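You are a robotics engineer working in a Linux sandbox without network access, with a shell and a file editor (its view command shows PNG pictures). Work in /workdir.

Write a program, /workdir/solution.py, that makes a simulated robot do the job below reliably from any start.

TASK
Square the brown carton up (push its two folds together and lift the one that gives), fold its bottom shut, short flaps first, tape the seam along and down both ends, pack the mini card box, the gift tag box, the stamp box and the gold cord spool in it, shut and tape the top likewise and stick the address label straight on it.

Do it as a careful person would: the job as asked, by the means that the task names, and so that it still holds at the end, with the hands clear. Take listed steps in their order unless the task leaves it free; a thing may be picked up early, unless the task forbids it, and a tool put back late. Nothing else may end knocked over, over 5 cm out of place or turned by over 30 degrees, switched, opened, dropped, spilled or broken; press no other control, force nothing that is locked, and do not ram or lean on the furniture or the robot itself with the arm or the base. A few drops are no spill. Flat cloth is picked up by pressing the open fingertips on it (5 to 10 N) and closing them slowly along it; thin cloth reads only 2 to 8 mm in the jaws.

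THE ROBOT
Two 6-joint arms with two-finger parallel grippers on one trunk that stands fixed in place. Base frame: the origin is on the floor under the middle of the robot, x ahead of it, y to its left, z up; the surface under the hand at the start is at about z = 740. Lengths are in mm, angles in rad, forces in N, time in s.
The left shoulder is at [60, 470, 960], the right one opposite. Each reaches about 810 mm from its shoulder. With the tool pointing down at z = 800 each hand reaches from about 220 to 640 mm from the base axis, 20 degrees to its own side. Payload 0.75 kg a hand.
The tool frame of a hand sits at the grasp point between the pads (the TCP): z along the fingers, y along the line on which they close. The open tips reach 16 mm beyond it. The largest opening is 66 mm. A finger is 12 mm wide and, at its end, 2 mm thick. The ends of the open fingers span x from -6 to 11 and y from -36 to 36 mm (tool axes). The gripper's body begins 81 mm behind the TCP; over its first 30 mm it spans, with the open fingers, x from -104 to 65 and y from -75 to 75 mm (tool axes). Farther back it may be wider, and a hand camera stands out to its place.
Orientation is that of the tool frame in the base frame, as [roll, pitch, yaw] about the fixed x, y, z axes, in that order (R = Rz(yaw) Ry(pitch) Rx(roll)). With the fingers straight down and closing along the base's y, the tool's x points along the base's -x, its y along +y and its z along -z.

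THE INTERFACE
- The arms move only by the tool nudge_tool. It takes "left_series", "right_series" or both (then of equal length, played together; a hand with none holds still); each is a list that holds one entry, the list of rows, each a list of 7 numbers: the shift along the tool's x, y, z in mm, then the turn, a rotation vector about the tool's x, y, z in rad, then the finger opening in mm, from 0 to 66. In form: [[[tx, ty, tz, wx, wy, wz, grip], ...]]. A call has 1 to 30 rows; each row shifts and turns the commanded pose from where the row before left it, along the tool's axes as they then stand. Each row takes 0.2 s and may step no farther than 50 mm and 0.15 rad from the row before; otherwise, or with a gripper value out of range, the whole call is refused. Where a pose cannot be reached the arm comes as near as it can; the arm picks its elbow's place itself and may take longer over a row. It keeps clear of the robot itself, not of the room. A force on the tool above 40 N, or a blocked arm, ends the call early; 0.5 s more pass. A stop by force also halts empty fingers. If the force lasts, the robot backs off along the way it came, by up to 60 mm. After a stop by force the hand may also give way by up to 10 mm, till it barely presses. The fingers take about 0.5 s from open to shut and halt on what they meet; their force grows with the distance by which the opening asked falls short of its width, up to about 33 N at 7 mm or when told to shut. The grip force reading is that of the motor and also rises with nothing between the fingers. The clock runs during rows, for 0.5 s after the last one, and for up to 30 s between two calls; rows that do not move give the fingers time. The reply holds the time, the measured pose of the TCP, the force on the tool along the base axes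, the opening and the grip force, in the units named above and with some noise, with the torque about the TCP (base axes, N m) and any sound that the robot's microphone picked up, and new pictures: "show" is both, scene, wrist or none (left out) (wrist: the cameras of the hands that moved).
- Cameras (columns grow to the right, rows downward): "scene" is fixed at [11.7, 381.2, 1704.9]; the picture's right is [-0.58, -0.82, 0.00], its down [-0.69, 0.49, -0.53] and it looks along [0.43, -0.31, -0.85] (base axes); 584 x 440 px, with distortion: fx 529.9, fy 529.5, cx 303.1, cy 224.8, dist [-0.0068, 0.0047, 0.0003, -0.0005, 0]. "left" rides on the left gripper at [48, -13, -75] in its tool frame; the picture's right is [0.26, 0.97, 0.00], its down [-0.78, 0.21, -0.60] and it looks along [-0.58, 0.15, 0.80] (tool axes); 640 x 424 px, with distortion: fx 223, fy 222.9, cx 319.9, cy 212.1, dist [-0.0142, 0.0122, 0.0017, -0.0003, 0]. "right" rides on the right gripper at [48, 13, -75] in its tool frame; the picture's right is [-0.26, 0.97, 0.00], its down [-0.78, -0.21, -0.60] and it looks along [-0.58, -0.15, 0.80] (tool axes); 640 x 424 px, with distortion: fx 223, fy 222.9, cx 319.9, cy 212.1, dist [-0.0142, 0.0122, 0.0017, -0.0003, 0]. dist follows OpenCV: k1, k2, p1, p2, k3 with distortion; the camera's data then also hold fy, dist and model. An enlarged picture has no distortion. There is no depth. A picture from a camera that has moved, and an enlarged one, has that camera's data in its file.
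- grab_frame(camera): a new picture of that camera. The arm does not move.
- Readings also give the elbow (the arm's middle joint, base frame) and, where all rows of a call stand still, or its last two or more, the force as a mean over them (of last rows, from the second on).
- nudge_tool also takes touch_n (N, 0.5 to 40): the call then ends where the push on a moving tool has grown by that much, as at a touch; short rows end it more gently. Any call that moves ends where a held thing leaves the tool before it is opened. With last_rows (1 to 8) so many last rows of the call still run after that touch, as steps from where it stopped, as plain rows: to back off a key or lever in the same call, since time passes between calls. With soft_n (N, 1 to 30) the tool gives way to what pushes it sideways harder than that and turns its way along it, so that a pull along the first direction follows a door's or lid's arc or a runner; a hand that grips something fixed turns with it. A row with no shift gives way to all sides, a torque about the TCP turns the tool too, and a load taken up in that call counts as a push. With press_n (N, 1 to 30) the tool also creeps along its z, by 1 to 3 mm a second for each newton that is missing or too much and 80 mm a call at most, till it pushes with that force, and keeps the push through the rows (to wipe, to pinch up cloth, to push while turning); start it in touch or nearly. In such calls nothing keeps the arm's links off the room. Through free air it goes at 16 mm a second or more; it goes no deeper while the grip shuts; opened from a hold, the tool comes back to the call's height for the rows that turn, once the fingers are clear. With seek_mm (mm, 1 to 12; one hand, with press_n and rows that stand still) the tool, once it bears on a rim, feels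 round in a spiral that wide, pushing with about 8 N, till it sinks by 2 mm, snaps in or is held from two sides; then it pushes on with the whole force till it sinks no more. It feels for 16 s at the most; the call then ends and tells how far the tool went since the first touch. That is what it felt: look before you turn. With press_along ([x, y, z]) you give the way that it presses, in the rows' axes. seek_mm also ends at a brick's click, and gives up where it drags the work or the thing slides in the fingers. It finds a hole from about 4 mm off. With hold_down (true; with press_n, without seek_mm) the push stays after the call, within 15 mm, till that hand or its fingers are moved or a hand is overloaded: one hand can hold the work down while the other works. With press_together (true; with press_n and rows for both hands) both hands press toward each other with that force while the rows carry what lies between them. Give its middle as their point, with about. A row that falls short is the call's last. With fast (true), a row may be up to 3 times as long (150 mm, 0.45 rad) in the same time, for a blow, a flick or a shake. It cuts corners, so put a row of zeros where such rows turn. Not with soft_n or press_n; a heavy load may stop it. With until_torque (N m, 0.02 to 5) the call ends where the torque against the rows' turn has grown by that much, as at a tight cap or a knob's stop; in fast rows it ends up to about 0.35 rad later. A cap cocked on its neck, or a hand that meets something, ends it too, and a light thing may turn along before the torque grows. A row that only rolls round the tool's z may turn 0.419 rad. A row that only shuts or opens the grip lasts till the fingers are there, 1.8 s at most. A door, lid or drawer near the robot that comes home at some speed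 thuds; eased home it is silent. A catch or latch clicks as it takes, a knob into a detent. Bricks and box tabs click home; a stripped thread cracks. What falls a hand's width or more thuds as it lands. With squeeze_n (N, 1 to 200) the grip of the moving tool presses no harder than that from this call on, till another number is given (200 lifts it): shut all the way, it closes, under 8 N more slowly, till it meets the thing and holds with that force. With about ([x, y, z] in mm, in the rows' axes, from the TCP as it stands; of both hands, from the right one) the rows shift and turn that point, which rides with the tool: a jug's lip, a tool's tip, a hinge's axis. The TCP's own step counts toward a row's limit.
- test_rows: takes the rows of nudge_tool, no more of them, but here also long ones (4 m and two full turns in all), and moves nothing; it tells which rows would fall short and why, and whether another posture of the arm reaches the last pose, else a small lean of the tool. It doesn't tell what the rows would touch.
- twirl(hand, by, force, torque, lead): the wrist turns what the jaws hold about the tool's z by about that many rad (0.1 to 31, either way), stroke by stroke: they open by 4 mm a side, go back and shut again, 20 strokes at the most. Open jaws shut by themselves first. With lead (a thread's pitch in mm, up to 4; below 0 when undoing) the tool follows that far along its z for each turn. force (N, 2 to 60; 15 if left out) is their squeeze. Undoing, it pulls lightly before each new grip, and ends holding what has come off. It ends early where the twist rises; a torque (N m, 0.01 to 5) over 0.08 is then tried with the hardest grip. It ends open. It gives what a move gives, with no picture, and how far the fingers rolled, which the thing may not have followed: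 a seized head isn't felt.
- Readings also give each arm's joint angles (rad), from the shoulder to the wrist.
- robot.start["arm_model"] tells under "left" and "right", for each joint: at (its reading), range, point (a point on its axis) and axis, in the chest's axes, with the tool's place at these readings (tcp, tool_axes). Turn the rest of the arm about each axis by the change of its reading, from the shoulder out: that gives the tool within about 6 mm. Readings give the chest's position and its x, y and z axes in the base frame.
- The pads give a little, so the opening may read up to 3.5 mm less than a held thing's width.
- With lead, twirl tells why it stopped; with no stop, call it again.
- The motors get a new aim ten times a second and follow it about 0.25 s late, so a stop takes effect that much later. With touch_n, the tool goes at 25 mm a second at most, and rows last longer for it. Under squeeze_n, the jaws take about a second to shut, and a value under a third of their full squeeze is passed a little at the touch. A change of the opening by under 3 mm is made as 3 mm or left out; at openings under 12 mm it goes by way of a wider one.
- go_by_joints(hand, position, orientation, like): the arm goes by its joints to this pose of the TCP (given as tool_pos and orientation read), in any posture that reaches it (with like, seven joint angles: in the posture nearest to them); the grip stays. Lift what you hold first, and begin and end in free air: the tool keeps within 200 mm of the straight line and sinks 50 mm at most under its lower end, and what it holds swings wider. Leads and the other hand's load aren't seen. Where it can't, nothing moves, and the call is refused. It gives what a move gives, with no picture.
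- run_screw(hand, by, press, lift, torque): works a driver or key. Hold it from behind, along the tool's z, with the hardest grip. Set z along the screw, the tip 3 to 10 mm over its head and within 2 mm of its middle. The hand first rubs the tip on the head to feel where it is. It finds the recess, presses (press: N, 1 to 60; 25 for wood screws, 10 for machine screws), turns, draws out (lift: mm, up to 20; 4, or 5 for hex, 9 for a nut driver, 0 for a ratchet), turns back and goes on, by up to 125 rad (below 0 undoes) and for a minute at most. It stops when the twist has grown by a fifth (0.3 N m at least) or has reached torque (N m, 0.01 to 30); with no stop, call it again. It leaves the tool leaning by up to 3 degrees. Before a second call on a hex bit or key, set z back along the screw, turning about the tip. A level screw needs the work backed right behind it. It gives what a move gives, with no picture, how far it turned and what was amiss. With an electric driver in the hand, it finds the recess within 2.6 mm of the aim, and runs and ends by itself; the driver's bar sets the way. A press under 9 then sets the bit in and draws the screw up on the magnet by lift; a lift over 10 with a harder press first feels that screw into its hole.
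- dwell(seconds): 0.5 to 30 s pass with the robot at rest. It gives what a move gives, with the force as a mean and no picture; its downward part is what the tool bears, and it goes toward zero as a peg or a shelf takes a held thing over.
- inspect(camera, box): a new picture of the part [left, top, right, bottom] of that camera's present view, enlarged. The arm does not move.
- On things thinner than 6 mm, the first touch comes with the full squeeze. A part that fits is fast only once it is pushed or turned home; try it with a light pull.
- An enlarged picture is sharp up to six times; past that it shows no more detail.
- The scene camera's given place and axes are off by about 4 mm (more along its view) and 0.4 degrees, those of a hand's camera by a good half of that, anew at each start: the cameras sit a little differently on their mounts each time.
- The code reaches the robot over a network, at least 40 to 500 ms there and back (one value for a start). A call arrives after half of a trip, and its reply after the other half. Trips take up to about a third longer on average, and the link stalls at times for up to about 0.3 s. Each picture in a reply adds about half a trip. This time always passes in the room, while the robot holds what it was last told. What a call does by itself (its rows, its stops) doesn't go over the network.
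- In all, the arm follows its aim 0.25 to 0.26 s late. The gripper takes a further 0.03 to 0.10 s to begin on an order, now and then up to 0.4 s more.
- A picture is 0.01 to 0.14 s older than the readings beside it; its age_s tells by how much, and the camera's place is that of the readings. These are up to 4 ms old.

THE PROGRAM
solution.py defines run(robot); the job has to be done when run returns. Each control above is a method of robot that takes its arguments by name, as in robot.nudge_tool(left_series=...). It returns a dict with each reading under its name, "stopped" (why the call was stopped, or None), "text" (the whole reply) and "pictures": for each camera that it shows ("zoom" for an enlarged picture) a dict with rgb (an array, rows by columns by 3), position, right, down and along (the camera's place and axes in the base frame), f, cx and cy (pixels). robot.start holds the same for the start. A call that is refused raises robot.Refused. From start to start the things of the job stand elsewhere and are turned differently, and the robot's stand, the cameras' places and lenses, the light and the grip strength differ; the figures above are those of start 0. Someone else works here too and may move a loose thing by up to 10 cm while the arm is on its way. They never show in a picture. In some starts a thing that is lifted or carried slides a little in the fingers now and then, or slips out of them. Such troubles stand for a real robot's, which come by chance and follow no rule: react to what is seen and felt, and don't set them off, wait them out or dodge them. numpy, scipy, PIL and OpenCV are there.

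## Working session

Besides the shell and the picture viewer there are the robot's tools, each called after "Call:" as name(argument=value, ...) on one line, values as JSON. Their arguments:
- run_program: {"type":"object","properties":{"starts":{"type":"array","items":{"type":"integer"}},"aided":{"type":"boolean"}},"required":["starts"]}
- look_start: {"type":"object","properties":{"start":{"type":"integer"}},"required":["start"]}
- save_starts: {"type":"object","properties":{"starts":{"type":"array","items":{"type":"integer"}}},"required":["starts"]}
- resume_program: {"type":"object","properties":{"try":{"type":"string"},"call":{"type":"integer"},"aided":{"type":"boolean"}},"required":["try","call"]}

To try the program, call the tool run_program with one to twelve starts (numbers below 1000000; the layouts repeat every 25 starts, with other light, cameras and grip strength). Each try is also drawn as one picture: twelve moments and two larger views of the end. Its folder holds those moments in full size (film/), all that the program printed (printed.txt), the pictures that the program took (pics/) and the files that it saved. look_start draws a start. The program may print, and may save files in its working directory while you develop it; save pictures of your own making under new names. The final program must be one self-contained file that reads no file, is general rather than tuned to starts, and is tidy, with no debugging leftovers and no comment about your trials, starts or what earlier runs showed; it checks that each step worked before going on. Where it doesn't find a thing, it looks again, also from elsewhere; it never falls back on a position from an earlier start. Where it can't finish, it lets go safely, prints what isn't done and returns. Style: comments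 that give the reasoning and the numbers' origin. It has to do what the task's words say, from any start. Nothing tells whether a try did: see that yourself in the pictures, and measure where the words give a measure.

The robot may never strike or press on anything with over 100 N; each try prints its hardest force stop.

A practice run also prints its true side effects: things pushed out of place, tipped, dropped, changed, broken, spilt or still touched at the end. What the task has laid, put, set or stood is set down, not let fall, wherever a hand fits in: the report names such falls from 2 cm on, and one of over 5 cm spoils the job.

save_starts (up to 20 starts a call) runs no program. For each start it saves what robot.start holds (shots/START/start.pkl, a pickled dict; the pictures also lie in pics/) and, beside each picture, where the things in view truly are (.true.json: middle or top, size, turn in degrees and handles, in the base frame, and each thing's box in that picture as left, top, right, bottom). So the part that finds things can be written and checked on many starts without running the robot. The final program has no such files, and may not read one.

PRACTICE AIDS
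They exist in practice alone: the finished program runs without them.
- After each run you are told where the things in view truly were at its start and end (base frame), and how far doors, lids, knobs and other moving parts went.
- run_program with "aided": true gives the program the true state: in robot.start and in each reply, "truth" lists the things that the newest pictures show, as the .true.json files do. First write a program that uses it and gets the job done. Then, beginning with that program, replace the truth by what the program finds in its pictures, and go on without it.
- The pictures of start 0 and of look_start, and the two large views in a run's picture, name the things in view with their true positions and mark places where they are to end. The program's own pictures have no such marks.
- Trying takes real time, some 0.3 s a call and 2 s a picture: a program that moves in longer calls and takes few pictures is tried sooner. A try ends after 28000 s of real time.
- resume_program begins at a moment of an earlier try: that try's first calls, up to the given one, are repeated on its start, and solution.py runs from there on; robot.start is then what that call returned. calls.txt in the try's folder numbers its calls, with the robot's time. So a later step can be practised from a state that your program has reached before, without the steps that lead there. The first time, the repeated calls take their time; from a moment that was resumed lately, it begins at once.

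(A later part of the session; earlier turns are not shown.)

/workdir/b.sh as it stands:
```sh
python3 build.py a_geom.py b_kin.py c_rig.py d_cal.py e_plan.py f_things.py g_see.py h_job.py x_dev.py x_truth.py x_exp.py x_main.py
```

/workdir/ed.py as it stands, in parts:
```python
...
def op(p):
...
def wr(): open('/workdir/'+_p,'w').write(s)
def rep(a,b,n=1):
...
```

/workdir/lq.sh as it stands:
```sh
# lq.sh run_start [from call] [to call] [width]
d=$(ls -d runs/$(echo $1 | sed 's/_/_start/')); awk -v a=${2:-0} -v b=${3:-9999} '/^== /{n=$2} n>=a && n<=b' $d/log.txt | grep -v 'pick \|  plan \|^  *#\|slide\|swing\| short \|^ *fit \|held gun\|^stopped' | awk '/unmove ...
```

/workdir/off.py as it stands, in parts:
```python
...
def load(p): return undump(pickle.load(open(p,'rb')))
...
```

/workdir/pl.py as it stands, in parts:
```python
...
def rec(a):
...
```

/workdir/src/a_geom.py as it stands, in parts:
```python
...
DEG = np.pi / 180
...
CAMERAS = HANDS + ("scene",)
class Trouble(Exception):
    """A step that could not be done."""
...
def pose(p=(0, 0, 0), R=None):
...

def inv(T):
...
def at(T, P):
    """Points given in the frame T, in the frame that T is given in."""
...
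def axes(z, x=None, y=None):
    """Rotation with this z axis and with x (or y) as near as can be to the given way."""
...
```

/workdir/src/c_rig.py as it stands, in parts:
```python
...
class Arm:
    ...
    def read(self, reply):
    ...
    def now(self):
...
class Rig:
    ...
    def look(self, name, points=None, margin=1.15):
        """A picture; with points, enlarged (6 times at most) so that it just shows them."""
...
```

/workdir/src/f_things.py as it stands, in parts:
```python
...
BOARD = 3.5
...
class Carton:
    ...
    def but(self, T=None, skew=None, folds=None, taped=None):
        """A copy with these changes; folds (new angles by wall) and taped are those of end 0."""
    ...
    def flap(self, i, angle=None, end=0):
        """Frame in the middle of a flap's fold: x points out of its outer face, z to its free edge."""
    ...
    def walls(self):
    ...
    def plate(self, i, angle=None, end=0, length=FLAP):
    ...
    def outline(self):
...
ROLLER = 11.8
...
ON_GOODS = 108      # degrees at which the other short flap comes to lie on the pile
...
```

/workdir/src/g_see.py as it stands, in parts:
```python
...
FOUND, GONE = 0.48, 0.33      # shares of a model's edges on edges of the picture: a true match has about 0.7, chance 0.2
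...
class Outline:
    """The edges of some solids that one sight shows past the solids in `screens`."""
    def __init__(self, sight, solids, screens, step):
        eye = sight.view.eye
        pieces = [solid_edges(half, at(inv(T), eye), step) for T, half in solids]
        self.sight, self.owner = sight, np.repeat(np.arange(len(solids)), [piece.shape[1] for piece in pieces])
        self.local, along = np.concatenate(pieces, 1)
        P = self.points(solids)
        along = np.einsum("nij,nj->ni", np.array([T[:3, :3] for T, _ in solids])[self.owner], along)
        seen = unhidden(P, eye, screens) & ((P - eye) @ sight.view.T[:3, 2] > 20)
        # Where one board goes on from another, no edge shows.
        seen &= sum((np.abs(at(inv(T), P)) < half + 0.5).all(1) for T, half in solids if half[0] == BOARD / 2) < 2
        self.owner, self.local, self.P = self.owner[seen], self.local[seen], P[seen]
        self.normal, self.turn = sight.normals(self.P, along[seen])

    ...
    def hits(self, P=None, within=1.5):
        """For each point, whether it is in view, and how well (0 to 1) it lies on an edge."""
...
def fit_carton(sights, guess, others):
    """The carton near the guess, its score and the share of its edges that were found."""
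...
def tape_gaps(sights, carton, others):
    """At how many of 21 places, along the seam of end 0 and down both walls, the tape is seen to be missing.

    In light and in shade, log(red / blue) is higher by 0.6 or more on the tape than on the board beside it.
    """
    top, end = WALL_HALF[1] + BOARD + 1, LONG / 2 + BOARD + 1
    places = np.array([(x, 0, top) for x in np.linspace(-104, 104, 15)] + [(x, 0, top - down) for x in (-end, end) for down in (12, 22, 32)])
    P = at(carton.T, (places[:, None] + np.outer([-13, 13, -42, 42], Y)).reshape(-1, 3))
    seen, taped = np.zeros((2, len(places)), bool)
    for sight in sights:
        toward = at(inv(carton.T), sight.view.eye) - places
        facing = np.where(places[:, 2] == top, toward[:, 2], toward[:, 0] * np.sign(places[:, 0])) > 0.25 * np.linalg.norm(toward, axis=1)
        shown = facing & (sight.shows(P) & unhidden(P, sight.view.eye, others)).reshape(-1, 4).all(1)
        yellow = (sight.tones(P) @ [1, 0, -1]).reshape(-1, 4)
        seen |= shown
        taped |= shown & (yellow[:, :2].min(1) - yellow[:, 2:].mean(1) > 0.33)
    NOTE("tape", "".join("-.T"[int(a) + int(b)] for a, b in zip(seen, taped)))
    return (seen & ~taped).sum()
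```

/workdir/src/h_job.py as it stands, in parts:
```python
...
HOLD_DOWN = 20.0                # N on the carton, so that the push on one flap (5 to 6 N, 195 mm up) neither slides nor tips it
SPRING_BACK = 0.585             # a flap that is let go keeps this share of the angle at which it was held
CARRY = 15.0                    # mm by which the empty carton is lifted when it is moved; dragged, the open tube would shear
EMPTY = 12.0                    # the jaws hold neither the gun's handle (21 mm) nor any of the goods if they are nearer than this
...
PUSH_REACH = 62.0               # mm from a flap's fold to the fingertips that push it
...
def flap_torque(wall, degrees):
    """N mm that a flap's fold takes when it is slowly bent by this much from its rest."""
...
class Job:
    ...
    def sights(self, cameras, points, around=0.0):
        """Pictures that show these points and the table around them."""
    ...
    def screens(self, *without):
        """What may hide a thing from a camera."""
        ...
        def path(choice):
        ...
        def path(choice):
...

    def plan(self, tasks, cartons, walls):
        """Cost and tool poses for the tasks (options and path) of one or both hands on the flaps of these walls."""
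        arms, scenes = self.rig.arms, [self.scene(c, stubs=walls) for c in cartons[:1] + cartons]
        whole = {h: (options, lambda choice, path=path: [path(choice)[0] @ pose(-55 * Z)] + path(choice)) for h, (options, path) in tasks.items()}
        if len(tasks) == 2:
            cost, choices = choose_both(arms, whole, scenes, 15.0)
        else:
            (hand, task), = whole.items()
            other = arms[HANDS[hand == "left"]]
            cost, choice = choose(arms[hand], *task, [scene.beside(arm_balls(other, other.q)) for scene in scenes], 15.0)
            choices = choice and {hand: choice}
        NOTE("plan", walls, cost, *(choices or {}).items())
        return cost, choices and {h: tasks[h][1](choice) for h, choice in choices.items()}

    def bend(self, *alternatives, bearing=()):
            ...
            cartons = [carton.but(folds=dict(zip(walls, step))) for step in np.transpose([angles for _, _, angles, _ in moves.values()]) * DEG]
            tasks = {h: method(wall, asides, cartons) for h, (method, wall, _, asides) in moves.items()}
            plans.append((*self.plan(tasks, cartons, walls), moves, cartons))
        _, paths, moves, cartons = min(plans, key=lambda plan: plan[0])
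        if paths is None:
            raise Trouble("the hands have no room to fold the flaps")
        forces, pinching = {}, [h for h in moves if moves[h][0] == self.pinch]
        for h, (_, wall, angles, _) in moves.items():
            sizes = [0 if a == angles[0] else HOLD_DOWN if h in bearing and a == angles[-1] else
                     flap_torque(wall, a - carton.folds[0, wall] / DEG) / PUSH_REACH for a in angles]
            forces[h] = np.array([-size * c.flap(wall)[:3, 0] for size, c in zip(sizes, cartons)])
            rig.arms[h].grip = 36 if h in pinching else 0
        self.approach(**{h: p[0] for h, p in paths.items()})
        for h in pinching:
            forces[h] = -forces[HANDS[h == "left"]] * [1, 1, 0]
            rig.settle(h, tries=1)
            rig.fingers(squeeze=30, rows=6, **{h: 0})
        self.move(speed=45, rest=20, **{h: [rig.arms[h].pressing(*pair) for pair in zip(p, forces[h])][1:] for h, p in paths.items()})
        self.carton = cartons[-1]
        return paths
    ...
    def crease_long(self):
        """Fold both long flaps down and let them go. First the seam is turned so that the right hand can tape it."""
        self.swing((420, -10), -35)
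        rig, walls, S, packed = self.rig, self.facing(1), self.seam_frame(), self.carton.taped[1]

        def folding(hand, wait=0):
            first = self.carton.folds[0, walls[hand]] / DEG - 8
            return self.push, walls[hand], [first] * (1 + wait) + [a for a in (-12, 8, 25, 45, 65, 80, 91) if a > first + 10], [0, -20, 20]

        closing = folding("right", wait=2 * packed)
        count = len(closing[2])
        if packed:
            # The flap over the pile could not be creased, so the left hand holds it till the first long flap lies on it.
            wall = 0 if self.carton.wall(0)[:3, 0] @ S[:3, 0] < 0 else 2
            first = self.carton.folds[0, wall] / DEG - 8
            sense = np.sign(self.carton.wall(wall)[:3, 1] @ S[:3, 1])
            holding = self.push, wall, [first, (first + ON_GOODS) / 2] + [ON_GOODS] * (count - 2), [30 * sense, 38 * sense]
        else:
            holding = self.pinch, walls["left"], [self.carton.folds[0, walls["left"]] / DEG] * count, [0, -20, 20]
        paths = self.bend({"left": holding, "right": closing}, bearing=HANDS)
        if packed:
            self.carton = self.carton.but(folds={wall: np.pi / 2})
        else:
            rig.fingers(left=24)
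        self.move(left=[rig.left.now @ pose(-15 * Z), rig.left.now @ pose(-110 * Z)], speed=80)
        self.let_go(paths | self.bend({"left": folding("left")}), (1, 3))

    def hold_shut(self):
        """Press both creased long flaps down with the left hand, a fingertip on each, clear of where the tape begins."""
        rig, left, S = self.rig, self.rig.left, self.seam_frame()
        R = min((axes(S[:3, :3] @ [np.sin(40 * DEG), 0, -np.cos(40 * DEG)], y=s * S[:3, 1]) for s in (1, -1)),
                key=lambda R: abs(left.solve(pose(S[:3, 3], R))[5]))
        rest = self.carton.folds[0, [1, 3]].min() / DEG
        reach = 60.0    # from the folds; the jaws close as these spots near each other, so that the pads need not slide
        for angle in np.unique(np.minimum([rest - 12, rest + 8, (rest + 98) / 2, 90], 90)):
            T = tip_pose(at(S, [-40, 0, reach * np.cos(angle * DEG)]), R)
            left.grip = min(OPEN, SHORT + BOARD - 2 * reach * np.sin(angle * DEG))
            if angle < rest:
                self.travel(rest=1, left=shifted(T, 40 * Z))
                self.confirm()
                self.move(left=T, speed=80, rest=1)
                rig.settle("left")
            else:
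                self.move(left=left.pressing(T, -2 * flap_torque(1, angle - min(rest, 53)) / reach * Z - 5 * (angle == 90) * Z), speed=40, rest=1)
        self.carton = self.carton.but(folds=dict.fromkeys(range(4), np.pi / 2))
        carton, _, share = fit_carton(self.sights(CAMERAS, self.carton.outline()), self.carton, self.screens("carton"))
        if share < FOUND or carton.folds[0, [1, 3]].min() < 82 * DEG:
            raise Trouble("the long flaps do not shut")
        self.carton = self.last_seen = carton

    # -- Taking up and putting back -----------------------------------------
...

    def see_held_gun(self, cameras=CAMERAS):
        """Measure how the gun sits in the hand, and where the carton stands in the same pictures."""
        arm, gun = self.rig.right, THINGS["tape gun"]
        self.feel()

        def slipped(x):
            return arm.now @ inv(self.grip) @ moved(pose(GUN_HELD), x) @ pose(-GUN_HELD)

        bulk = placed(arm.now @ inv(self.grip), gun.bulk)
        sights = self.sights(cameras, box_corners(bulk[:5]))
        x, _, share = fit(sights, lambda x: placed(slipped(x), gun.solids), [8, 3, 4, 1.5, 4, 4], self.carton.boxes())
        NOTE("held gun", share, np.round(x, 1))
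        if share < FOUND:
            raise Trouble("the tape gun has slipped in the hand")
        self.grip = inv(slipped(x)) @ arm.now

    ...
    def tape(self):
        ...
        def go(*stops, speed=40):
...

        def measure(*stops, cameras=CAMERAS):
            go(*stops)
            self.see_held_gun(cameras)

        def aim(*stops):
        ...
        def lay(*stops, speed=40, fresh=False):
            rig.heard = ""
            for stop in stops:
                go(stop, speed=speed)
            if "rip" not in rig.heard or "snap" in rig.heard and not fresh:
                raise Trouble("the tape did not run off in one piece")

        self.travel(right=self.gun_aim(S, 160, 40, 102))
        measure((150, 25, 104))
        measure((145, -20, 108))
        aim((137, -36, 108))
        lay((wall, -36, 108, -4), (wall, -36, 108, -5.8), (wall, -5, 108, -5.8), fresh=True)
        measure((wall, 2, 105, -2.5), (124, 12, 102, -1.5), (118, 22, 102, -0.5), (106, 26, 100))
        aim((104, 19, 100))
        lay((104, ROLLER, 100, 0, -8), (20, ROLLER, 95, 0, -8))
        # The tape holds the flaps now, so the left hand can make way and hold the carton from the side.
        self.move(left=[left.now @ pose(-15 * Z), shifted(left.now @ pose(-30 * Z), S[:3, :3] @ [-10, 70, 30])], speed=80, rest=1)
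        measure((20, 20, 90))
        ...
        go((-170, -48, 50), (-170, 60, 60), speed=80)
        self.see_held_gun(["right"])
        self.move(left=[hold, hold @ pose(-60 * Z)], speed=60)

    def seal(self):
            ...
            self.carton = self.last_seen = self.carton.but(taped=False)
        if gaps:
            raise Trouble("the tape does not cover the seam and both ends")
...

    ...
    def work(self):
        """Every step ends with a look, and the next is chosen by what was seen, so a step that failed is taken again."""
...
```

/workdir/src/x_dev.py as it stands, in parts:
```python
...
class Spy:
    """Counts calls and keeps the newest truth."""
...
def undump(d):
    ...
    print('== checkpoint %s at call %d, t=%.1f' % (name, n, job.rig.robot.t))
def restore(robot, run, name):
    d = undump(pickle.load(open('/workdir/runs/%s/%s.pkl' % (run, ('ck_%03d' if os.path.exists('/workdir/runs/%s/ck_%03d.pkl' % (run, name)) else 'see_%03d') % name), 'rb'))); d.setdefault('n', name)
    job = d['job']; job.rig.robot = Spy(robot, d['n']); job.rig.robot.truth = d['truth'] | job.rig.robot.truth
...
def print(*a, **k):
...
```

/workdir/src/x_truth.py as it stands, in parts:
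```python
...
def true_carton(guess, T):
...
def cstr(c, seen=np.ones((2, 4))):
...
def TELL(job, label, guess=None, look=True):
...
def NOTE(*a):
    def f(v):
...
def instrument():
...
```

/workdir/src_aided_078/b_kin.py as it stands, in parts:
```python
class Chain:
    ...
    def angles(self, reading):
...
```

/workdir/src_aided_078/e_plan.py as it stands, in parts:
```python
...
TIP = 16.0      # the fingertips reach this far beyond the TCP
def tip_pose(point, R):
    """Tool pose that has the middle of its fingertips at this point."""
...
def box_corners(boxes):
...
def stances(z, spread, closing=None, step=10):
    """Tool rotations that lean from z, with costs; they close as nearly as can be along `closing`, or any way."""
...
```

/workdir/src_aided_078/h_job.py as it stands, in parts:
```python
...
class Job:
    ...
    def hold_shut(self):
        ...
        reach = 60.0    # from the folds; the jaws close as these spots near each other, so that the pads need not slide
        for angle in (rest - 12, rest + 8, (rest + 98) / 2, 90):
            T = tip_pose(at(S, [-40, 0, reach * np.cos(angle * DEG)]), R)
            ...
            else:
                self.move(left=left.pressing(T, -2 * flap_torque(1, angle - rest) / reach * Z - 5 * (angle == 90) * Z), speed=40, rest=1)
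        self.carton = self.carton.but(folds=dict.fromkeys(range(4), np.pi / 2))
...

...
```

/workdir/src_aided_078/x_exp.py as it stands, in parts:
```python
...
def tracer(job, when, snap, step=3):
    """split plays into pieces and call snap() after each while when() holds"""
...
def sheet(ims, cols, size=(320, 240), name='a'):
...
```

```bash
cd /workdir && ls runs/083_start45 | tr '\n' ' ' | cut -c1-1500; echo; sh lq.sh 083_45 505 645 170
```

```text
calls.txt ck_000.pkl ck_061.pkl ck_094.pkl ck_108.pkl ck_138.pkl ck_159.pkl ck_180.pkl ck_216.pkl ck_308.pkl ck_321.pkl ck_336.pkl ck_367.pkl ck_392.pkl ck_418.pkl ck_445.pkl ck_472.pkl ck_493.pkl ck_511.pkl ck_544.pkl ck_577.pkl ck_670.pkl ck_759.pkl ck_842.pkl ck_869.pkl ck_893.pkl film film.png log.txt pics printed.txt see_034.pkl see_039.pkl see_044.pkl see_048.pkl see_052.pkl see_056.pkl see_061.pkl see_064.pkl see_073.pkl see_076.pkl see_094.pkl see_097.pkl see_108.pkl see_111.pkl see_122.pkl see_125.pkl see_138.pkl see_141.pkl see_159.pkl see_162.pkl see_180.pkl see_183.pkl see_194.pkl see_197.pkl see_207.pkl see_216.pkl see_220.pkl see_223.pkl see_233.pkl see_237.pkl see_252.pkl see_256.pkl see_265.pkl see_273.pkl see_284.pkl see_295.pkl see_308.pkl see_311.pkl see_321.pkl see_325.pkl see_336.pkl see_339.pkl see_350.pkl see_354.pkl see_367.pkl see_371.pkl see_373.pkl see_385.pkl see_392.pkl see_396.pkl see_398.pkl see_411.pkl see_418.pkl see_422.pkl see_424.pkl see_439.pkl see_445.pkl see_449.pkl see_451.pkl see_465.pkl see_472.pkl see_475.pkl see_493.pkl see_496.pkl see_511.pkl see_514.pkl see_525.pkl see_528.pkl see_539.pkl see_544.pkl see_547.pkl see_558.pkl see_561.pkl see_568.pkl see_577.pkl see_581.pkl see_584.pkl see_594.pkl see_598.pkl see_613.pkl see_617.pkl see_627.pkl see_636.pkl see_645.pkl see_658.pkl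 see_670.pkl see_674.pkl see_677.pkl see_682.pkl see_686.pkl see_700.pkl see_704.pkl see_714.pkl see_723.pkl see_733.pkl see_746.pkl see_759.pkl see_763.pkl 

== 511 crease_long 
carton [525] K[424 -12 793] hd -36  skew 92 F0[94,-21,53,-25] err 4
 [call 531] stopped in row 9 (right hand): the force on the tool passed its limit at 40 N (the readings are from after the stop); the commanded pose is now the measured o
Trouble: an arm met something that it should not have.
 seek 0.81
carton [539] K[409 48 793] hd -14  skew 92 F0[95,-21,63,2] err 5
carton [544] K[409 49 793] hd -14  skew 92 F0[95,-21,64,3] err 5
== 544 crease_long 
carton [558] K[420 -5 793] hd -35  skew 92 F0[94,-20,63,2] err 4
carton [577] K[419 -4 792] hd -35  skew 92 F0[95,52,88,54] err 4
== 577 seal 
located [581] tape [547 -367] -7 e[-5 -5 1]
carton [594] K[419 -4 792] hd -35  skew 92 F0[91,90,87,91] err 6
 unmoved tape gun 0.86 [ 3. 1. -0.] 0.15
 roller [613] [148 9 34] axis [1 -57 -3] w22 err [-2 -3 -2 -1 -2 -2]
 roller [617] [146 3 -13] axis [0 -57 -1] w22 err [-1 -3 -2 -1 -2 -2]
 621 rip; 622 rip; 623 rip; roller [627] [109 8 16] axis [-1 -57 -2] w22 err [-1 -3 -3 0 -2 -2]
 630 rip; 631 rip; 632 rip; roller [636] [16 9 15] axis [0 -57 -2] w22 err [-1 -2 -1 0 -1 0]
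 640 rip; 641 rip; 642 snap, rip; roller [645] [-141 25 13] axis [6 -57 -5] w22 err [2 -2 -1 2 -3 -1]
 646 rip;Trouble: the tape did not run off in one piece.
 654 snap; seek 0.49
 seek 0.49
carton [658] K[307 97 792] hd -28  skew 92 F0[84,89,77,90] err 18 TRUE K[308 99 792] hd -28 up[0 0 57] skew 92 F0[94,90,90,90] 
carton [670] K[307 96 792] hd -28  skew 92 F0[80,90,68,90] err 30 TRUE K[308 99 792] hd -28 up[0 0 57] skew 92 F0[94,90,90,90] 
```

```bash
cd /workdir && cat ed.py && cat > e1.py <<'EOF'
exec(open('/workdir/ed.py').read())
op('src/h_job.py')
rep('''        rest = self.carton.folds[0, [1, 3]].min() / DEG
        reach = 60.0 ''','''        rest = min(53, self.carton.folds[0, [1, 3]].min() / DEG)      # without tape, they spring back to 53 degrees
        reach = 60.0 ''')
rep('''for angle in np.unique(np.minimum([rest - 12, rest + 8, (rest + 98) / 2, 90], 90)):''','''for angle in (rest - 12, rest + 8, (rest + 98) / 2, 90):''')
rep('''angle - min(rest, 53)) / reach''','''angle - rest) / reach''')
rep('''        self.carton = self.carton.but(folds=dict.fromkeys(range(4), np.pi / 2))
        carton, _, share = fit_carton(self.sights(CAMERAS, self.carton.outline()), self.carton, self.screens("carton"))
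        if share < FOUND or carton.folds[0, [1, 3]].min() < 82 * DEG:
            raise Trouble("the long flaps do not shut")
        self.carton = self.last_seen = carton
''','''        shut = dict.fromkeys(range(4), np.pi / 2)
        carton, _, share = fit_carton(self.sights(CAMERAS, self.carton.outline()), self.carton.but(folds=shut), self.screens("carton"))
        NOTE("shut", at(inv(S) @ left.now, TIP * Z), share)
        if share < FOUND or left.now[2, 3] > T[2, 3] + 9:
            raise Trouble("the long flaps do not shut")
        self.carton = self.last_seen = carton.but(folds=shut)
''')
rep('''        """Measure how the gun sits in the hand, and where the carton stands in the same pictures."""''','''        """Measure how the gun sits in the hand."""''')
rep('''    def see_held_gun(self, cameras=CAMERAS):''','''    def see_held_gun(self):''')
rep('''self.sights(cameras, box_corners(bulk[:5]))''','''self.sights(CAMERAS, box_corners(bulk[:5]))''')
rep('''        def measure(*stops, cameras=CAMERAS):
            go(*stops)
            self.see_held_gun(cameras)''','''        def measure(*stops):
            go(*stops)
            self.see_held_gun()''')
rep('''        aim((104, 19, 100))
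        lay((104, ROLLER, 100, 0, -8), (20, ROLLER, 95, 0, -8))
''','''        aim((98, 19, 100))
        lay((96, ROLLER, 100, 0, -3), (88, ROLLER, 99, 0, -7), (20, ROLLER, 95, 0, -8))
''')
rep('''        self.see_held_gun(["right"])
''','''        self.grip = pose(self.grip[:3, 3], axes(self.grip[:3, 2] * [1, 0, 1], y=-Y))      # unloaded, the jaws square the handle again
''')
rep('''                go(stop, speed=speed)
            if "rip"''','''                go(stop, speed=speed)
                NOTE("lay", stop[:2], np.round(at(inv(S), (rig.right.now @ inv(self.grip))[:3, 3])), np.round(rig.right.force @ S[:3, :3]))
                if abs(at(inv(S), (rig.right.now @ inv(self.grip))[:3, 3])[0] - stop[0]) > 45 and stop[1] > 0:
                    raise Trouble("the tape gun's roller is caught")
            if "rip"''')
rep('''        if gaps:''','''        if gaps > 1:''')
wr()
op('src/g_see.py')
rep('for down in (12, 22, 32)','for down in (10, 18, 26)')
rep('''        seen |= shown
''','''        seen |= shown
        NOTE("  tape", sight.view.name, *np.where(shown, np.round(10 * (yellow[:, :2].min(1) - yellow[:, 2:].mean(1))).astype(int).astype(str), "-"))
''')
wr()
op('src/x_dev.py')
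rep('''def restore(robot, run, name):
''','''def restore_any(robot, options):
    def miss(o):
        run, name = o; d = undump(pickle.load(open('/workdir/runs/%s/%s.pkl' % (run, ('ck_%03d' if os.path.exists('/workdir/runs/%s/ck_%03d.pkl' % (run, name)) else 'see_%03d') % name), 'rb')))
        return sum(np.abs(a.read_q - a.chain.angles(robot.start[h + '_joint angles'])).sum() for h, a in d['job'].rig.arms.items())
    return restore(robot, *min(options, key=miss))
def restore(robot, run, name):
''')
wr()
EOF
python3 e1.py
cat > src/main_std.txt <<'EOF'
RESUME = []
STOP = None
def run(robot):
    instrument()
    job = restore_any(robot, RESUME) if RESUME else Job(Spy(robot))
    try: job.work()
    except Stop: pass
EOF
cat > src/x_main.py <<'EOF'
RESUME = [('083_start45', 525), ('083_start28', 636)]
STOP = None
def run(robot):
    instrument()
    job = restore_any(robot, RESUME) if RESUME else Job(Spy(robot))
    ims = []
    def when():
        names = []; f = sys._getframe()
        while f: names.append(f.f_code.co_name); f = f.f_back
        return 'bend' in names and 'approach' not in names and len(ims) < 16
    def snap():
        v = job.rig.look('scene', job.carton.outline(), 1.5); ims.append(v.rgb); TELL(job, 't', look=False); sheet(ims, 4)
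        print('     F', job.rig.left.force, job.rig.right.force)
    tracer(job, when, snap, 3)
    try: job.work()
    except Stop: pass
EOF
sh b.sh
```

```text
# tiny editing helper: exec(open('ed.py').read()); op('src/x.py'); rep(a,b); swap(a,b,new); wr()
def op(p):
    global s,_p
    _p=p; s=open('/workdir/'+p).read()
def wr(): open('/workdir/'+_p,'w').write(s)
def rep(a,b,n=1):
    global s
    assert s.count(a)>=1,a
    s=s.replace(a,b) if n==0 else s.replace(a,b,n)
def swap(a,b,new):
    global s
    i=s.index(a); j=s.index(b,i) if b else len(s); s=s[:i]+new+s[j:]
```

Call:
resume_program(try="083_start45", call=525, aided=true)

```text
start 45: the program ran to its end; ended at 1150 s after 115 calls; force stops 0; side effects: none; picture: runs/084_start45/film.png
truly, at the start (base frame, mm): brown carton middle [432.0, 30.0, 742.0], turned -90.0 degrees; mini card box middle [505.0, 285.0, 761.0], turned -86.0 degrees; brown carton inside top [387.0, 30.0, 823.0], turned -90.0 degrees; gift tag box middle [416.0, 277.0, 758.0], turned -91.0 degrees; stamp box middle [326.0, 322.0, 759.0], turned -84.0 degrees; gold cord spool middle [329.0, 227.0, 761.0], turned 92.0 degrees; address label middle [346.0, -517.0, 815.0], turned -98.0 degrees; brown carton back bottom flap middle [340.0, -129.0, 751.0], turned to 0.0 degrees (shut 90.0, open 0.0); brown carton front bottom flap middle [341.0, 30.0, 742.0], turned to 0.0 degrees (shut 90.0, open 0.0); brown carton left bottom flap middle [345.0, 60.0, 748.0], turned to 0.0 degrees (shut 90.0, open 0.0); brown carton back wall middle [431.0, -130.0, 751.0], turned to 178.0 degrees (shut 90.0, open 0.0); goods tray middle [415.0, 282.0, 745.0], turned -88.0 degrees; brown carton left wall middle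 [432.0, 60.0, 748.0], turned to 2.0 degrees (shut 90.0, open 0.0); brown carton back top flap middle [522.0, -131.0, 751.0], turned to 0.0 degrees (shut 90.0, open 0.0); brown carton left top flap middle [520.0, 59.0, 748.0], turned to 0.0 degrees (shut 90.0, open 0.0); brown carton front top flap middle [523.0, 29.0, 742.0], turned to 0.0 degrees (shut 90.0, open 0.0)
truly, at the end (base frame, mm): brown carton middle [470.0, 64.0, 792.0], turned -36.0 degrees; mini card box middle [417.0, 48.0, 764.0], turned 142.0 degrees; gift tag box middle [374.0, -15.0, 761.0], turned 144.0 degrees; stamp box middle [417.0, 40.0, 796.0], turned -37.0 degrees; gold cord spool middle [373.0, -11.0, 792.0], turned -5.0 degrees; address label middle [346.0, -517.0, 815.0], turned -98.0 degrees; brown carton back top flap middle [380.0, -72.0, 884.0], turned to 0.7 degrees (shut 90.0, open 0.0); brown carton front top flap middle [478.0, 75.0, 881.0], turned to -20.2 degrees (shut 90.0, open 0.0); brown carton left top flap middle [363.0, 42.0, 861.0], turned to 58.2 degrees (shut 90.0, open 0.0); brown carton right top flap middle [482.0, -47.0, 837.0], turned to 93.6 degrees (shut 90.0, open 0.0); brown carton back wall middle [379.0, -73.0, 792.0], turned to 92.3 degrees (shut 90.0, open 0.0); brown carton left wall middle [334.0, 61.0, 792.0], turned to 87.7 degrees (shut 90.0, open 0.0); red tape gun middle [419.0, -298.0, 769.0], turned -6.0 degrees; goods tray middle [415.0, 282.0, 745.0], turned -88.0 degrees; brown carton right wall middle [515.0, -70.0, 792.0], turned to 87.7 degrees (shut 90.0, open 0.0); brown carton left bottom flap middle [368.0, 39.0, 745.0], turned to 89.7 degrees (shut 90.0, open 0.0)
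truly, parts that move: brown carton back bottom flap turns from 90 (shut) to 0 (open) degrees: 0 at the start, -42.4 to 90.4 on the way, 90 at the end; brown carton front bottom flap turns from 90 (shut) to 0 (open) degrees: 0 at the start, -46.9 to 90.3 on the way, 90 at the end; brown carton left bottom flap turns from 90 (shut) to 0 (open) degrees: 0 at the start, 0 to 151.7 on the way, 89.7 at the end; brown carton back wall turns from 90 (shut) to 0 (open) degrees: 178 at the start, 45 to 178 on the way, 92.3 at the end; brown carton left wall turns from 90 (shut) to 0 (open) degrees: 2 at the start, 2 to 135 on the way, 87.7 at the end; brown carton back top flap turns from 90 (shut) to 0 (open) degrees: 0 at the start, -47.1 to 10.1 on the way, 0.7 at the end; brown carton left top flap turns from 90 (shut) to 0 (open) degrees: 0 at the start, 0 to 109.9 on the way, 58.2 at the end; brown carton front top flap turns from 90 (shut) to 0 (open) degrees: 0 at the start, -41.2 to 2.5 on the way, -20.2 at the end
Trouble: the carton has moved.
solution.py:1845: RuntimeWarning: invalid value encountered in divide
  rot(-W[:, 1] * rise * DEG * (a - angles[0]) / (angles[-1] - angles[0])) @ R) for c, a in zip(cartons, angles)]
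Trouble: the hands have no room to fold the flaps.
Trouble: the hands have no room to fold the flaps.
Trouble: the hands have no room to fold the flaps.
Trouble: the hands have no room to fold the flaps.
Not done: shut and tape the top, stick the label on.
```

```bash
cd /workdir; cut -c1-200 runs/084_start45/log.txt | head -70
```

```text
== 525 crease_long 
   swing [420 -10]
   plan [2, np.int64(3)] 1.85 (right,(z[ 0.22  0.74 -0.63] y[-0.87  0.44  0.22],0,0)) (left,(z[ 0.45 -0.07 -0.89] y[ 0.03 -1.    0.09],0,-30.00))
   unmoved carton 0.87 [ 3. -2. -1.] 1.07
t [531] K[426 -9 792] hd -36 up[0 0 57] skew 92 F0[94,-21,54,-24] F1[?,90,90,90] |l d[0 -1 2] w0 |r d[0 -1 0] w0
     F [-5.4  7.9  0.6] [-3.2 -3.3  2.6]
t [533] K[426 -9 792] hd -36 up[0 0 57] skew 92 F0[94,-21,77,-24] F1[?,90,90,90] |l d[2 -3 7] w0 |r d[0 -1 0] w0
     F [ 0.1 -1.4  5.3] [-2.6 -3.7  2.4]
t [535] K[425 -7 792] hd -36 up[0 0 57] skew 92 F0[94,-21,103,-24] F1[?,90,90,90] |l d[5 -4 10] w0 |r d[0 -1 0] w0
     F [ 3.2 -2.2  6.3] [-3.7 -3.8  2.9]
t [537] K[424 -7 792] hd -36 up[0 0 57] skew 92 F0[94,-21,110,-24] F1[?,90,90,90] |l d[10 -8 29] w0 |r d[0 -1 0] w0
     F [-0.5  2.5 23. ] [-3.  -5.2  2.3]
t [539] K[424 -7 792] hd -36 up[0 0 57] skew 92 F0[94,-21,110,-24] F1[?,90,90,90] |l d[13 -9 38] w0 |r d[-1 0 0] w0
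     F [-3.6  7.  29.2] [-5.5 -5.3  0.7]
t [541] K[424 -7 792] hd -36 up[0 0 57] skew 92 F0[94,-21,110,-6] F1[?,90,90,90] |l d[13 -10 38] w0 |r d[-1 -1 -2] w0
     F [-4.   7.4 29.2] [-6.1 -6.9  0.1]
t [543] K[424 -7 792] hd -36 up[0 0 57] skew 92 F0[94,-21,110,10] F1[?,90,90,90] |l d[14 -9 38] w0 |r d[-2 -2 0] w0
     F [-3.3  6.9 29.4] [ -7.3 -10.    1.3]
t [545] K[425 18 792] hd -26 up[0 0 57] skew 92 F0[94,-21,110,9] F1[?,90,90,90] |l d[19 -7 30] w0 |r d[-1 0 1] w0
     F [ 4.5  1.1 19.3] [-5.6 -6.5  4.1]
t [547] K[416 35 792] hd -20 up[0 0 57] skew 92 F0[94,-21,110,7] F1[?,90,90,90] |l d[18 -2 22] w0 |r d[3 -7 -3] w0
     F [ 4.5  0.4 17.4] [-10.1 -15.    4.1]
t [549] K[420 41 792] hd -17 up[0 0 57] skew 92 F0[94,-21,110,8] F1[?,90,90,90] |l d[20 2 23] w0 |r d[5 -10 -4] w0
     F [ 4.9  3.2 19.5] [ -8.7 -17.2   5.6]
t [551] K[421 43 792] hd -16 up[0 0 57] skew 92 F0[94,-21,110,1] F1[?,90,90,90] |l d[21 2 23] w0 |r d[9 -9 7] w0
     F [ 3.3  1.8 18.6] [ -4.3 -13.8  12.2]
t [553] K[422 44 792] hd -15 up[0 0 57] skew 92 F0[94,-21,110,1] F1[?,90,90,90] |l d[21 2 23] w0 |r d[14 -4 27] w0
     F [ 3.1  2.4 18. ] [ -9.9 -17.1  25.2]
t [555] K[422 45 792] hd -15 up[0 0 57] skew 92 F0[94,-21,110,1] F1[?,90,90,90] |l d[21 2 23] w0 |r d[16 -1 35] w0
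     F [ 3.5  1.6 17.8] [ -9.5 -18.4  28.4]
t [557] K[422 45 792] hd -15 up[0 0 57] skew 92 F0[94,-21,110,1] F1[?,90,90,90] |l d[21 2 23] w0 |r d[16 -1 35] w0
     F [ 3.4  1.3 17.8] [-10.  -18.2  28.9]
t [559] K[422 45 792] hd -15 up[0 0 57] skew 92 F0[94,-21,110,1] F1[?,90,90,90] |l d[21 2 23] w0 |r d[16 -1 35] w0
     F [ 3.3  2.3 17.2] [-10.4 -19.7  28.9]
t [561] K[422 45 792] hd -15 up[0 0 57] skew 92 F0[94,-21,110,1] F1[?,90,90,90] |l d[21 2 23] w0 |r d[16 -1 35] w0
     F [ 3.6  1.9 16.5] [-10.6 -18.   28.7]
t [563] K[422 45 792] hd -15 up[0 0 57] skew 92 F0[94,-21,110,1] F1[?,90,90,90] |l d[21 2 23] w0 |r d[16 -1 35] w0
     F [ 3.3  2.6 16.5] [-10.7 -18.4  29.1]
t [565] K[422 45 792] hd -15 up[0 0 57] skew 92 F0[94,-21,110,1] F1[?,90,90,90] |l d[20 1 23] w0 |r d[16 -1 35] w0
     F [ 2.7  2.  17. ] [ -9.4 -17.9  27.9]
t [567] K[422 45 792] hd -15 up[0 0 57] skew 92 F0[94,-21,110,1] F1[?,90,90,90] |l d[20 1 23] w0 |r d[16 -1 35] w0
     F [ 3.9  1.3 16.3] [-10.1 -18.1  28.2]
   plan [np.int64(1)] 0.46 (left,(z[-0.23 -0.64 -0.73] y[ 0.92 -0.4   0.06],0,0))
   unmoved carton 0.40 [28. 42. -1.] 19.08
Trouble: the carton has moved.
   seek 0.42
   seek 0.42
carton [577] K[420 -10 795] hd -35 up[0 0 57] skew 92 F0[93,-22,90,91] err 119 TRUE K[403 49 792] hd -13 up[0 0 57] skew 92 F0[94,-21,58,1] F1[?,?,90,90]
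   pick look left 0.11 (112,46,0)
   pick look right 0.09 (-112,46,0)
   fit -60.08 0.15
   seek 0.69
carton [585] K[401 48 793] hd -13 up[0 0 57] skew 93 F0[94,-21,85,80] err 100 TRUE K[403 50 792] hd -13 up[0 0 57] skew 92 F0[94,-21,58,1] F1[?,90,?,?]
   pick look left 0.02 (112,46,0)
   pick look right 0.02 (-112,46,0)
   fit 307.14 0.69
carton [590] K[401 47 793] hd -13 up[0 0 57] skew 92 F0[94,-21,86,90] err 110 TRUE K[403 49 792] hd -13 up[0 0 57] skew 92 F0[94,-21,58,1] F1[?,?,?,90]
== 590 crease_long 
   swing [420 -10]
   plan [1] 0.31 (left,(0,-10,1))
   plan [3] 7.61 (left,(-20,10,-1))
   plan [1] 12.00
   plan [3] 12.00
   unmoved carton 0.72 [ 2. -0. -1.] 0.18
   pick look left 0.06 (112,46,0)
   pick look right 0.02 (-112,46,0)
   fit 429.16 0.77
carton [604] K[423 -8 793] hd -36 up[0 0 57] skew 92 F0[94,-20,59,91] err 111 TRUE K[425 -4 792] hd -36 up[0 0 57] skew 92 F0[94,-20,58,1] F1[?,?,?,?]
   plan [2, np.int64(3)] 24.00
Trouble: the hands have no room to fold the flaps.
```

View /workdir/v/a.png

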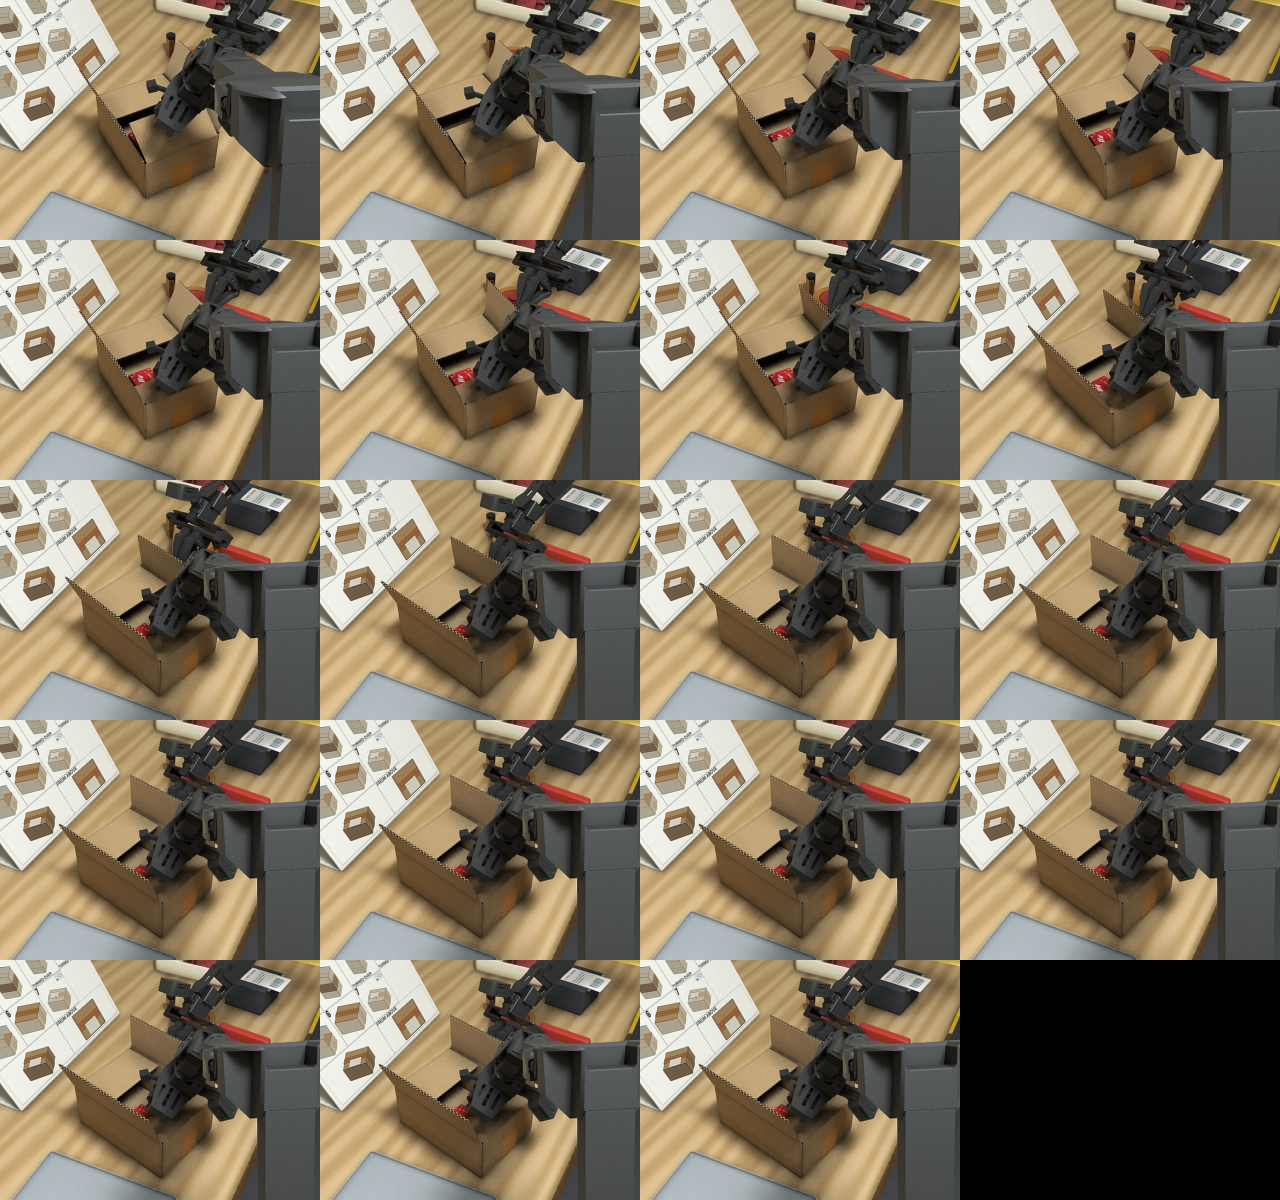

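```bash
cd /workdir && cat pl.py && cat > q6.py <<'EOF'
exec(open('/workdir/pl.py').read())
for a in sys.argv[1:]:
    d=rec(a); j=d['job']; S=sights(d); t,seen,_=true_carton(j.carton,d['truth']); others=j.screens('carton')
    print(a,'guess',cstr(j.carton),'true',cstr(t,seen))
    carton,sc,sh=fit_carton(S,j.carton,others); print(cstr(carton),sc,sh)
    t=t.but(folds={0:94*DEG,1:-20*DEG,2:58*DEG,3:1*DEG})
    c2,sc,sh=fit_carton(S,t,others); print(cstr(c2),sc,sh)
    angles = np.arange(-60, 140, 2.5) * DEG
    for wall in (3,2):
        screens = others + [carton.plate(i, end=end) for i in range(4) for end in (0, 1) if (i, end) != (wall, 0)] + carton.walls()
        for sight in S:
            outline = Outline(sight, [carton.plate(wall, a) for a in angles], screens, 24.0)
            shown, hit = outline.hits(within=2.5)
            v=np.bincount(outline.owner, hit - 0.3 * shown, len(angles)); n=np.bincount(outline.owner, shown, len(angles))
            print(wall,sight.view.name,' '.join('%d:%.0f/%d'%(angles[k]/DEG,v[k],n[k]) for k in np.argsort(-v)[:6]))
EOF
python3 q6.py 084_45:604 084_45:590
```

```text
exec(open('/workdir/off.py').read())
import time
cv2.setNumThreads(1)
def rec(a):
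    p=a.split(':'); return load(glob.glob('runs/%s/see_%03d.pkl'%(p[0].replace('_','_start'),int(p[1])))[0])
def index():
    f='/workdir/index.pkl'; I=pickle.load(open(f,'rb')) if os.path.exists(f) else {}
    for p in sorted(glob.glob('runs/*/see_*.pkl')):
        k=p.split('/')[1].replace('start','')+':'+str(int(p.split('_')[-1][:-4]))
        if k not in I: I[k]=pickle.load(open(p,'rb'))['kind']
    pickle.dump(I,open(f,'wb')); return I
def sights(d): return [Sight(v,d['job'].rig.arms.values()) for v in d['views']]
def others(d,without=()): return [b for n,bs in d['job'].things.items() if n not in ('table','stand','tray')+tuple(without) for b in bs]
def draw(S,solids,oth=(),truth=None,step=5):
    ims=[]
    for s in S:
        im=s.view.rgb.copy(); im[s.depth<1e3]//=2; im[s.depth<1e3,2]+=60
        for so,c in ((truth,(0,255,0)),(solids,(255,0,255))):
            if so: o=Outline(s,so,so+list(oth),step); dots(im,s.view.project(o.P[s.shows(o.P)]),c,0.9)
        ims.append(im)
    return ims
def pmap(f,ks):
    import multiprocessing as mp
    with mp.Pool(2) as p: return p.map(f,ks,1)
084_45:604 guess K[420. -10. 795.] hd -35 up[ 0.  0. 57.] skew 92 F0[94,-21,86,90] F1[90,90,87,89] true K[425.  -4. 792.] hd -36 up[-0. -0. 57.] skew 92 F0[94,-20,58,1] F1[?,?,?,?]
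K[423.  -8. 793.] hd -36 up[-0. -0. 57.] skew 92 F0[94,-20,59,91] F1[90,90,87,89] 429.1640000633816 0.7733341741026251
K[423.  -8. 793.] hd -36 up[-0. -0. 57.] skew 92 F0[94,-20,58,0] F1[90,90,87,89] 461.4897423286649 0.8354767873577321
3 left 137:0/2 -57:0/0 -52:0/0 -55:0/0 -45:0/0 -47:0/0
3 right -59:0/15 -57:0/0 -55:0/0 -52:0/0 -50:0/0 -47:0/0
3 scene -59:0/0 -57:0/0 -55:0/0 -52:0/0 -50:0/0 -47:0/0
2 left -57:0/0 -55:0/0 -52:0/0 -50:0/0 -45:0/0 -47:0/0
2 right -57:0/0 -55:0/0 -52:0/0 -50:0/0 -45:0/0 -47:0/0
2 scene 137:0/4 -57:0/0 -52:0/0 -55:0/0 -45:0/0 -47:0/0
084_45:590 guess K[401.  48. 793.] hd -13 up[ 0.  0. 57.] skew 93 F0[94,-21,85,80] F1[90,90,87,89] true K[403.  49. 792.] hd -13 up[ 0. -0. 57.] skew 92 F0[94,-21,58,1] F1[?,?,?,90]
K[401.  47. 793.] hd -13 up[ 0.  0. 57.] skew 92 F0[94,-21,86,90] F1[90,90,87,89] 307.13760714984403 0.6923317472303053
K[401.  47. 793.] hd -13 up[-0. -0. 57.] skew 92 F0[95,-21,59,1] F1[90,90,87,90] 368.9759601349669 0.8269017071416539
3 left 137:1/3 -59:1/8 -55:0/0 -57:0/0 -50:0/0 -47:0/0
3 right -59:1/15 -57:0/0 -55:0/0 -52:0/0 -50:0/0 -47:0/0
3 scene -59:0/0 -57:0/0 -55:0/0 -52:0/0 -50:0/0 -47:0/0
2 left -57:0/0 -55:0/0 -52:0/0 -50:0/0 -45:0/0 -47:0/0
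2 right -59:3/10 -57:0/0 -55:0/0 -52:0/0 -50:0/0 -47:0/0
2 scene -57:0/0 -55:0/0 -52:0/0 -50:0/0 -45:0/0 -47:0/0
```

```bash
cd /workdir && cat > e1.py <<'EOF'
exec(open('/workdir/ed.py').read())
op('src/g_see.py')
rep('for T, half in solids if half[0] == BOARD / 2) < 2','for T, half in screens if half[0] == BOARD / 2) < 2')
wr()
op('src/h_job.py')
rep('''    def plan(self, tasks, cartons, walls):''','''    def bear(self, wall, asides, cartons):
        """As push, for holding the carton fast through a short flap. The pads grip only if the fingers close along the
        fold; they lean out over the end of the carton, so that the long flaps can shut past the hand."""
        W = cartons[0].wall(wall)[:3, :3]

        def path(choice):
            R, aside = choice
            return [tip_pose(at(c.flap(wall), [BOARD / 2 + 2 + 8 * (c is cartons[0]), aside, 46]), R) for c in cartons]

        return [(cost + k / 3, (R, aside)) for cost, R in stances(W @ [-0.9, 0, -1], 10, closing=W[:, 1], step=5)
                if abs(R[:, 1] @ cartons[-1].flap(wall)[:3, 0]) < 0.07 for k, aside in enumerate(asides)], path

    def plan(self, tasks, cartons, walls):''')
rep('''            sizes = [0 if a == angles[0] else HOLD_DOWN if h in bearing and a == angles[-1] else
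                     flap_torque(wall, a - carton.folds[0, wall] / DEG) / PUSH_REACH for a in angles]
            forces[h] = np.array([-size * c.flap(wall)[:3, 0] for size, c in zip(sizes, cartons)])
''','''            forces[h] = np.array([0 * Z if a == angles[0] else -HOLD_DOWN * Z if h in bearing and a == angles[-1] else
                                  -flap_torque(wall, a - carton.folds[0, wall] / DEG) / PUSH_REACH * c.flap(wall)[:3, 0]
                                  for a, c in zip(angles, cartons)])
''')
rep('''            holding = self.push, wall, [first, (first + ON_GOODS) / 2] + [ON_GOODS] * (count - 2), [30 * sense, 38 * sense]''',
'''            holding = self.bear, wall, [first, (first + ON_GOODS) / 2] + [ON_GOODS] * (count - 2), [30 * sense, 24 * sense]''')
wr()
EOF
python3 e1.py; sh b.sh; python3 q6.py 084_45:604 084_45:590
```

```text
084_45:604 guess K[420. -10. 795.] hd -35 up[ 0.  0. 57.] skew 92 F0[94,-21,86,90] F1[90,90,87,89] true K[425.  -4. 792.] hd -36 up[-0. -0. 57.] skew 92 F0[94,-20,58,1] F1[?,?,?,?]
K[423.  -8. 793.] hd -36 up[-0. -0. 57.] skew 92 F0[94,-20,58,0] F1[90,90,87,89] 461.3134044605061 0.8352462803405308
K[423.  -8. 793.] hd -36 up[-0. -0. 57.] skew 92 F0[94,-20,58,0] F1[90,90,87,89] 461.4897423286649 0.8354767873577321
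3 left 0:14/35 2:13/36 -2:12/35 -5:10/35 90:9/23 5:8/37
3 right 0:26/48 -2:24/48 2:22/48 5:17/47 12:17/46 10:17/46
3 scene -59:0/0 -57:0/0 -55:0/0 -52:0/0 -50:0/0 -47:0/0
2 left 55:19/30 57:19/30 52:18/30 59:17/30 50:16/30 62:15/30
2 right 57:8/14 59:7/14 55:5/14 62:2/13 29:2/13 -5:2/9
2 scene 55:8/13 57:8/13 52:8/13 59:8/13 50:7/13 47:7/13
084_45:590 guess K[401.  48. 793.] hd -13 up[ 0.  0. 57.] skew 93 F0[94,-21,85,80] F1[90,90,87,89] true K[403.  49. 792.] hd -13 up[ 0. -0. 57.] skew 92 F0[94,-21,58,1] F1[?,?,?,90]
K[401.  47. 793.] hd -13 up[-0. -0. 57.] skew 92 F0[95,-20,59,1] F1[90,90,87,89] 365.663840387012 0.8263698707581364
K[401.  47. 793.] hd -13 up[-0. -0. 57.] skew 92 F0[95,-21,59,1] F1[90,90,87,90] 368.9759601349669 0.8269017071416539
3 left 0:14/26 -2:14/26 90:12/25 2:12/26 -5:12/26 92:11/21
3 right 0:25/48 2:22/48 -2:20/48 5:16/48 -5:13/48 7:12/47
3 scene -59:0/0 -57:0/0 -55:0/0 -52:0/0 -50:0/0 -47:0/0
2 left 57:15/24 59:15/23 67:15/24 70:15/24 55:14/24 65:14/24
2 right 59:8/15 57:8/15 62:6/14 -59:6/21 -57:5/21 5:5/15
2 scene 52:3/5 55:3/4 65:3/4 67:3/4 42:2/4 50:2/5
```

```bash
cd /workdir && cat > e1.py <<'EOF'
exec(open('/workdir/ed.py').read())
op('src/h_job.py')
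rep('''            first = self.carton.folds[0, walls[hand]] / DEG - 8''','''            first = min(CREASED, self.carton.folds[0, walls[hand]] / DEG) - 8''')
rep('''min(53, self.carton.folds[0, [1, 3]].min() / DEG)      # without tape, they spring back to 53 degrees''','''min(CREASED, self.carton.folds[0, [1, 3]].min() / DEG)''')
rep('''CARRY = 15.0 ''','''CREASED = SPRING_BACK * 90      # degrees to which a flap springs back from shut
CARRY = 15.0 ''')
wr()
op('src/x_main.py'); rep('len(ims) < 16','len(ims) < 8'); rep('snap, 3','snap, 5'); wr()
EOF
python3 e1.py; sh b.sh
```

```text
(no output)
```

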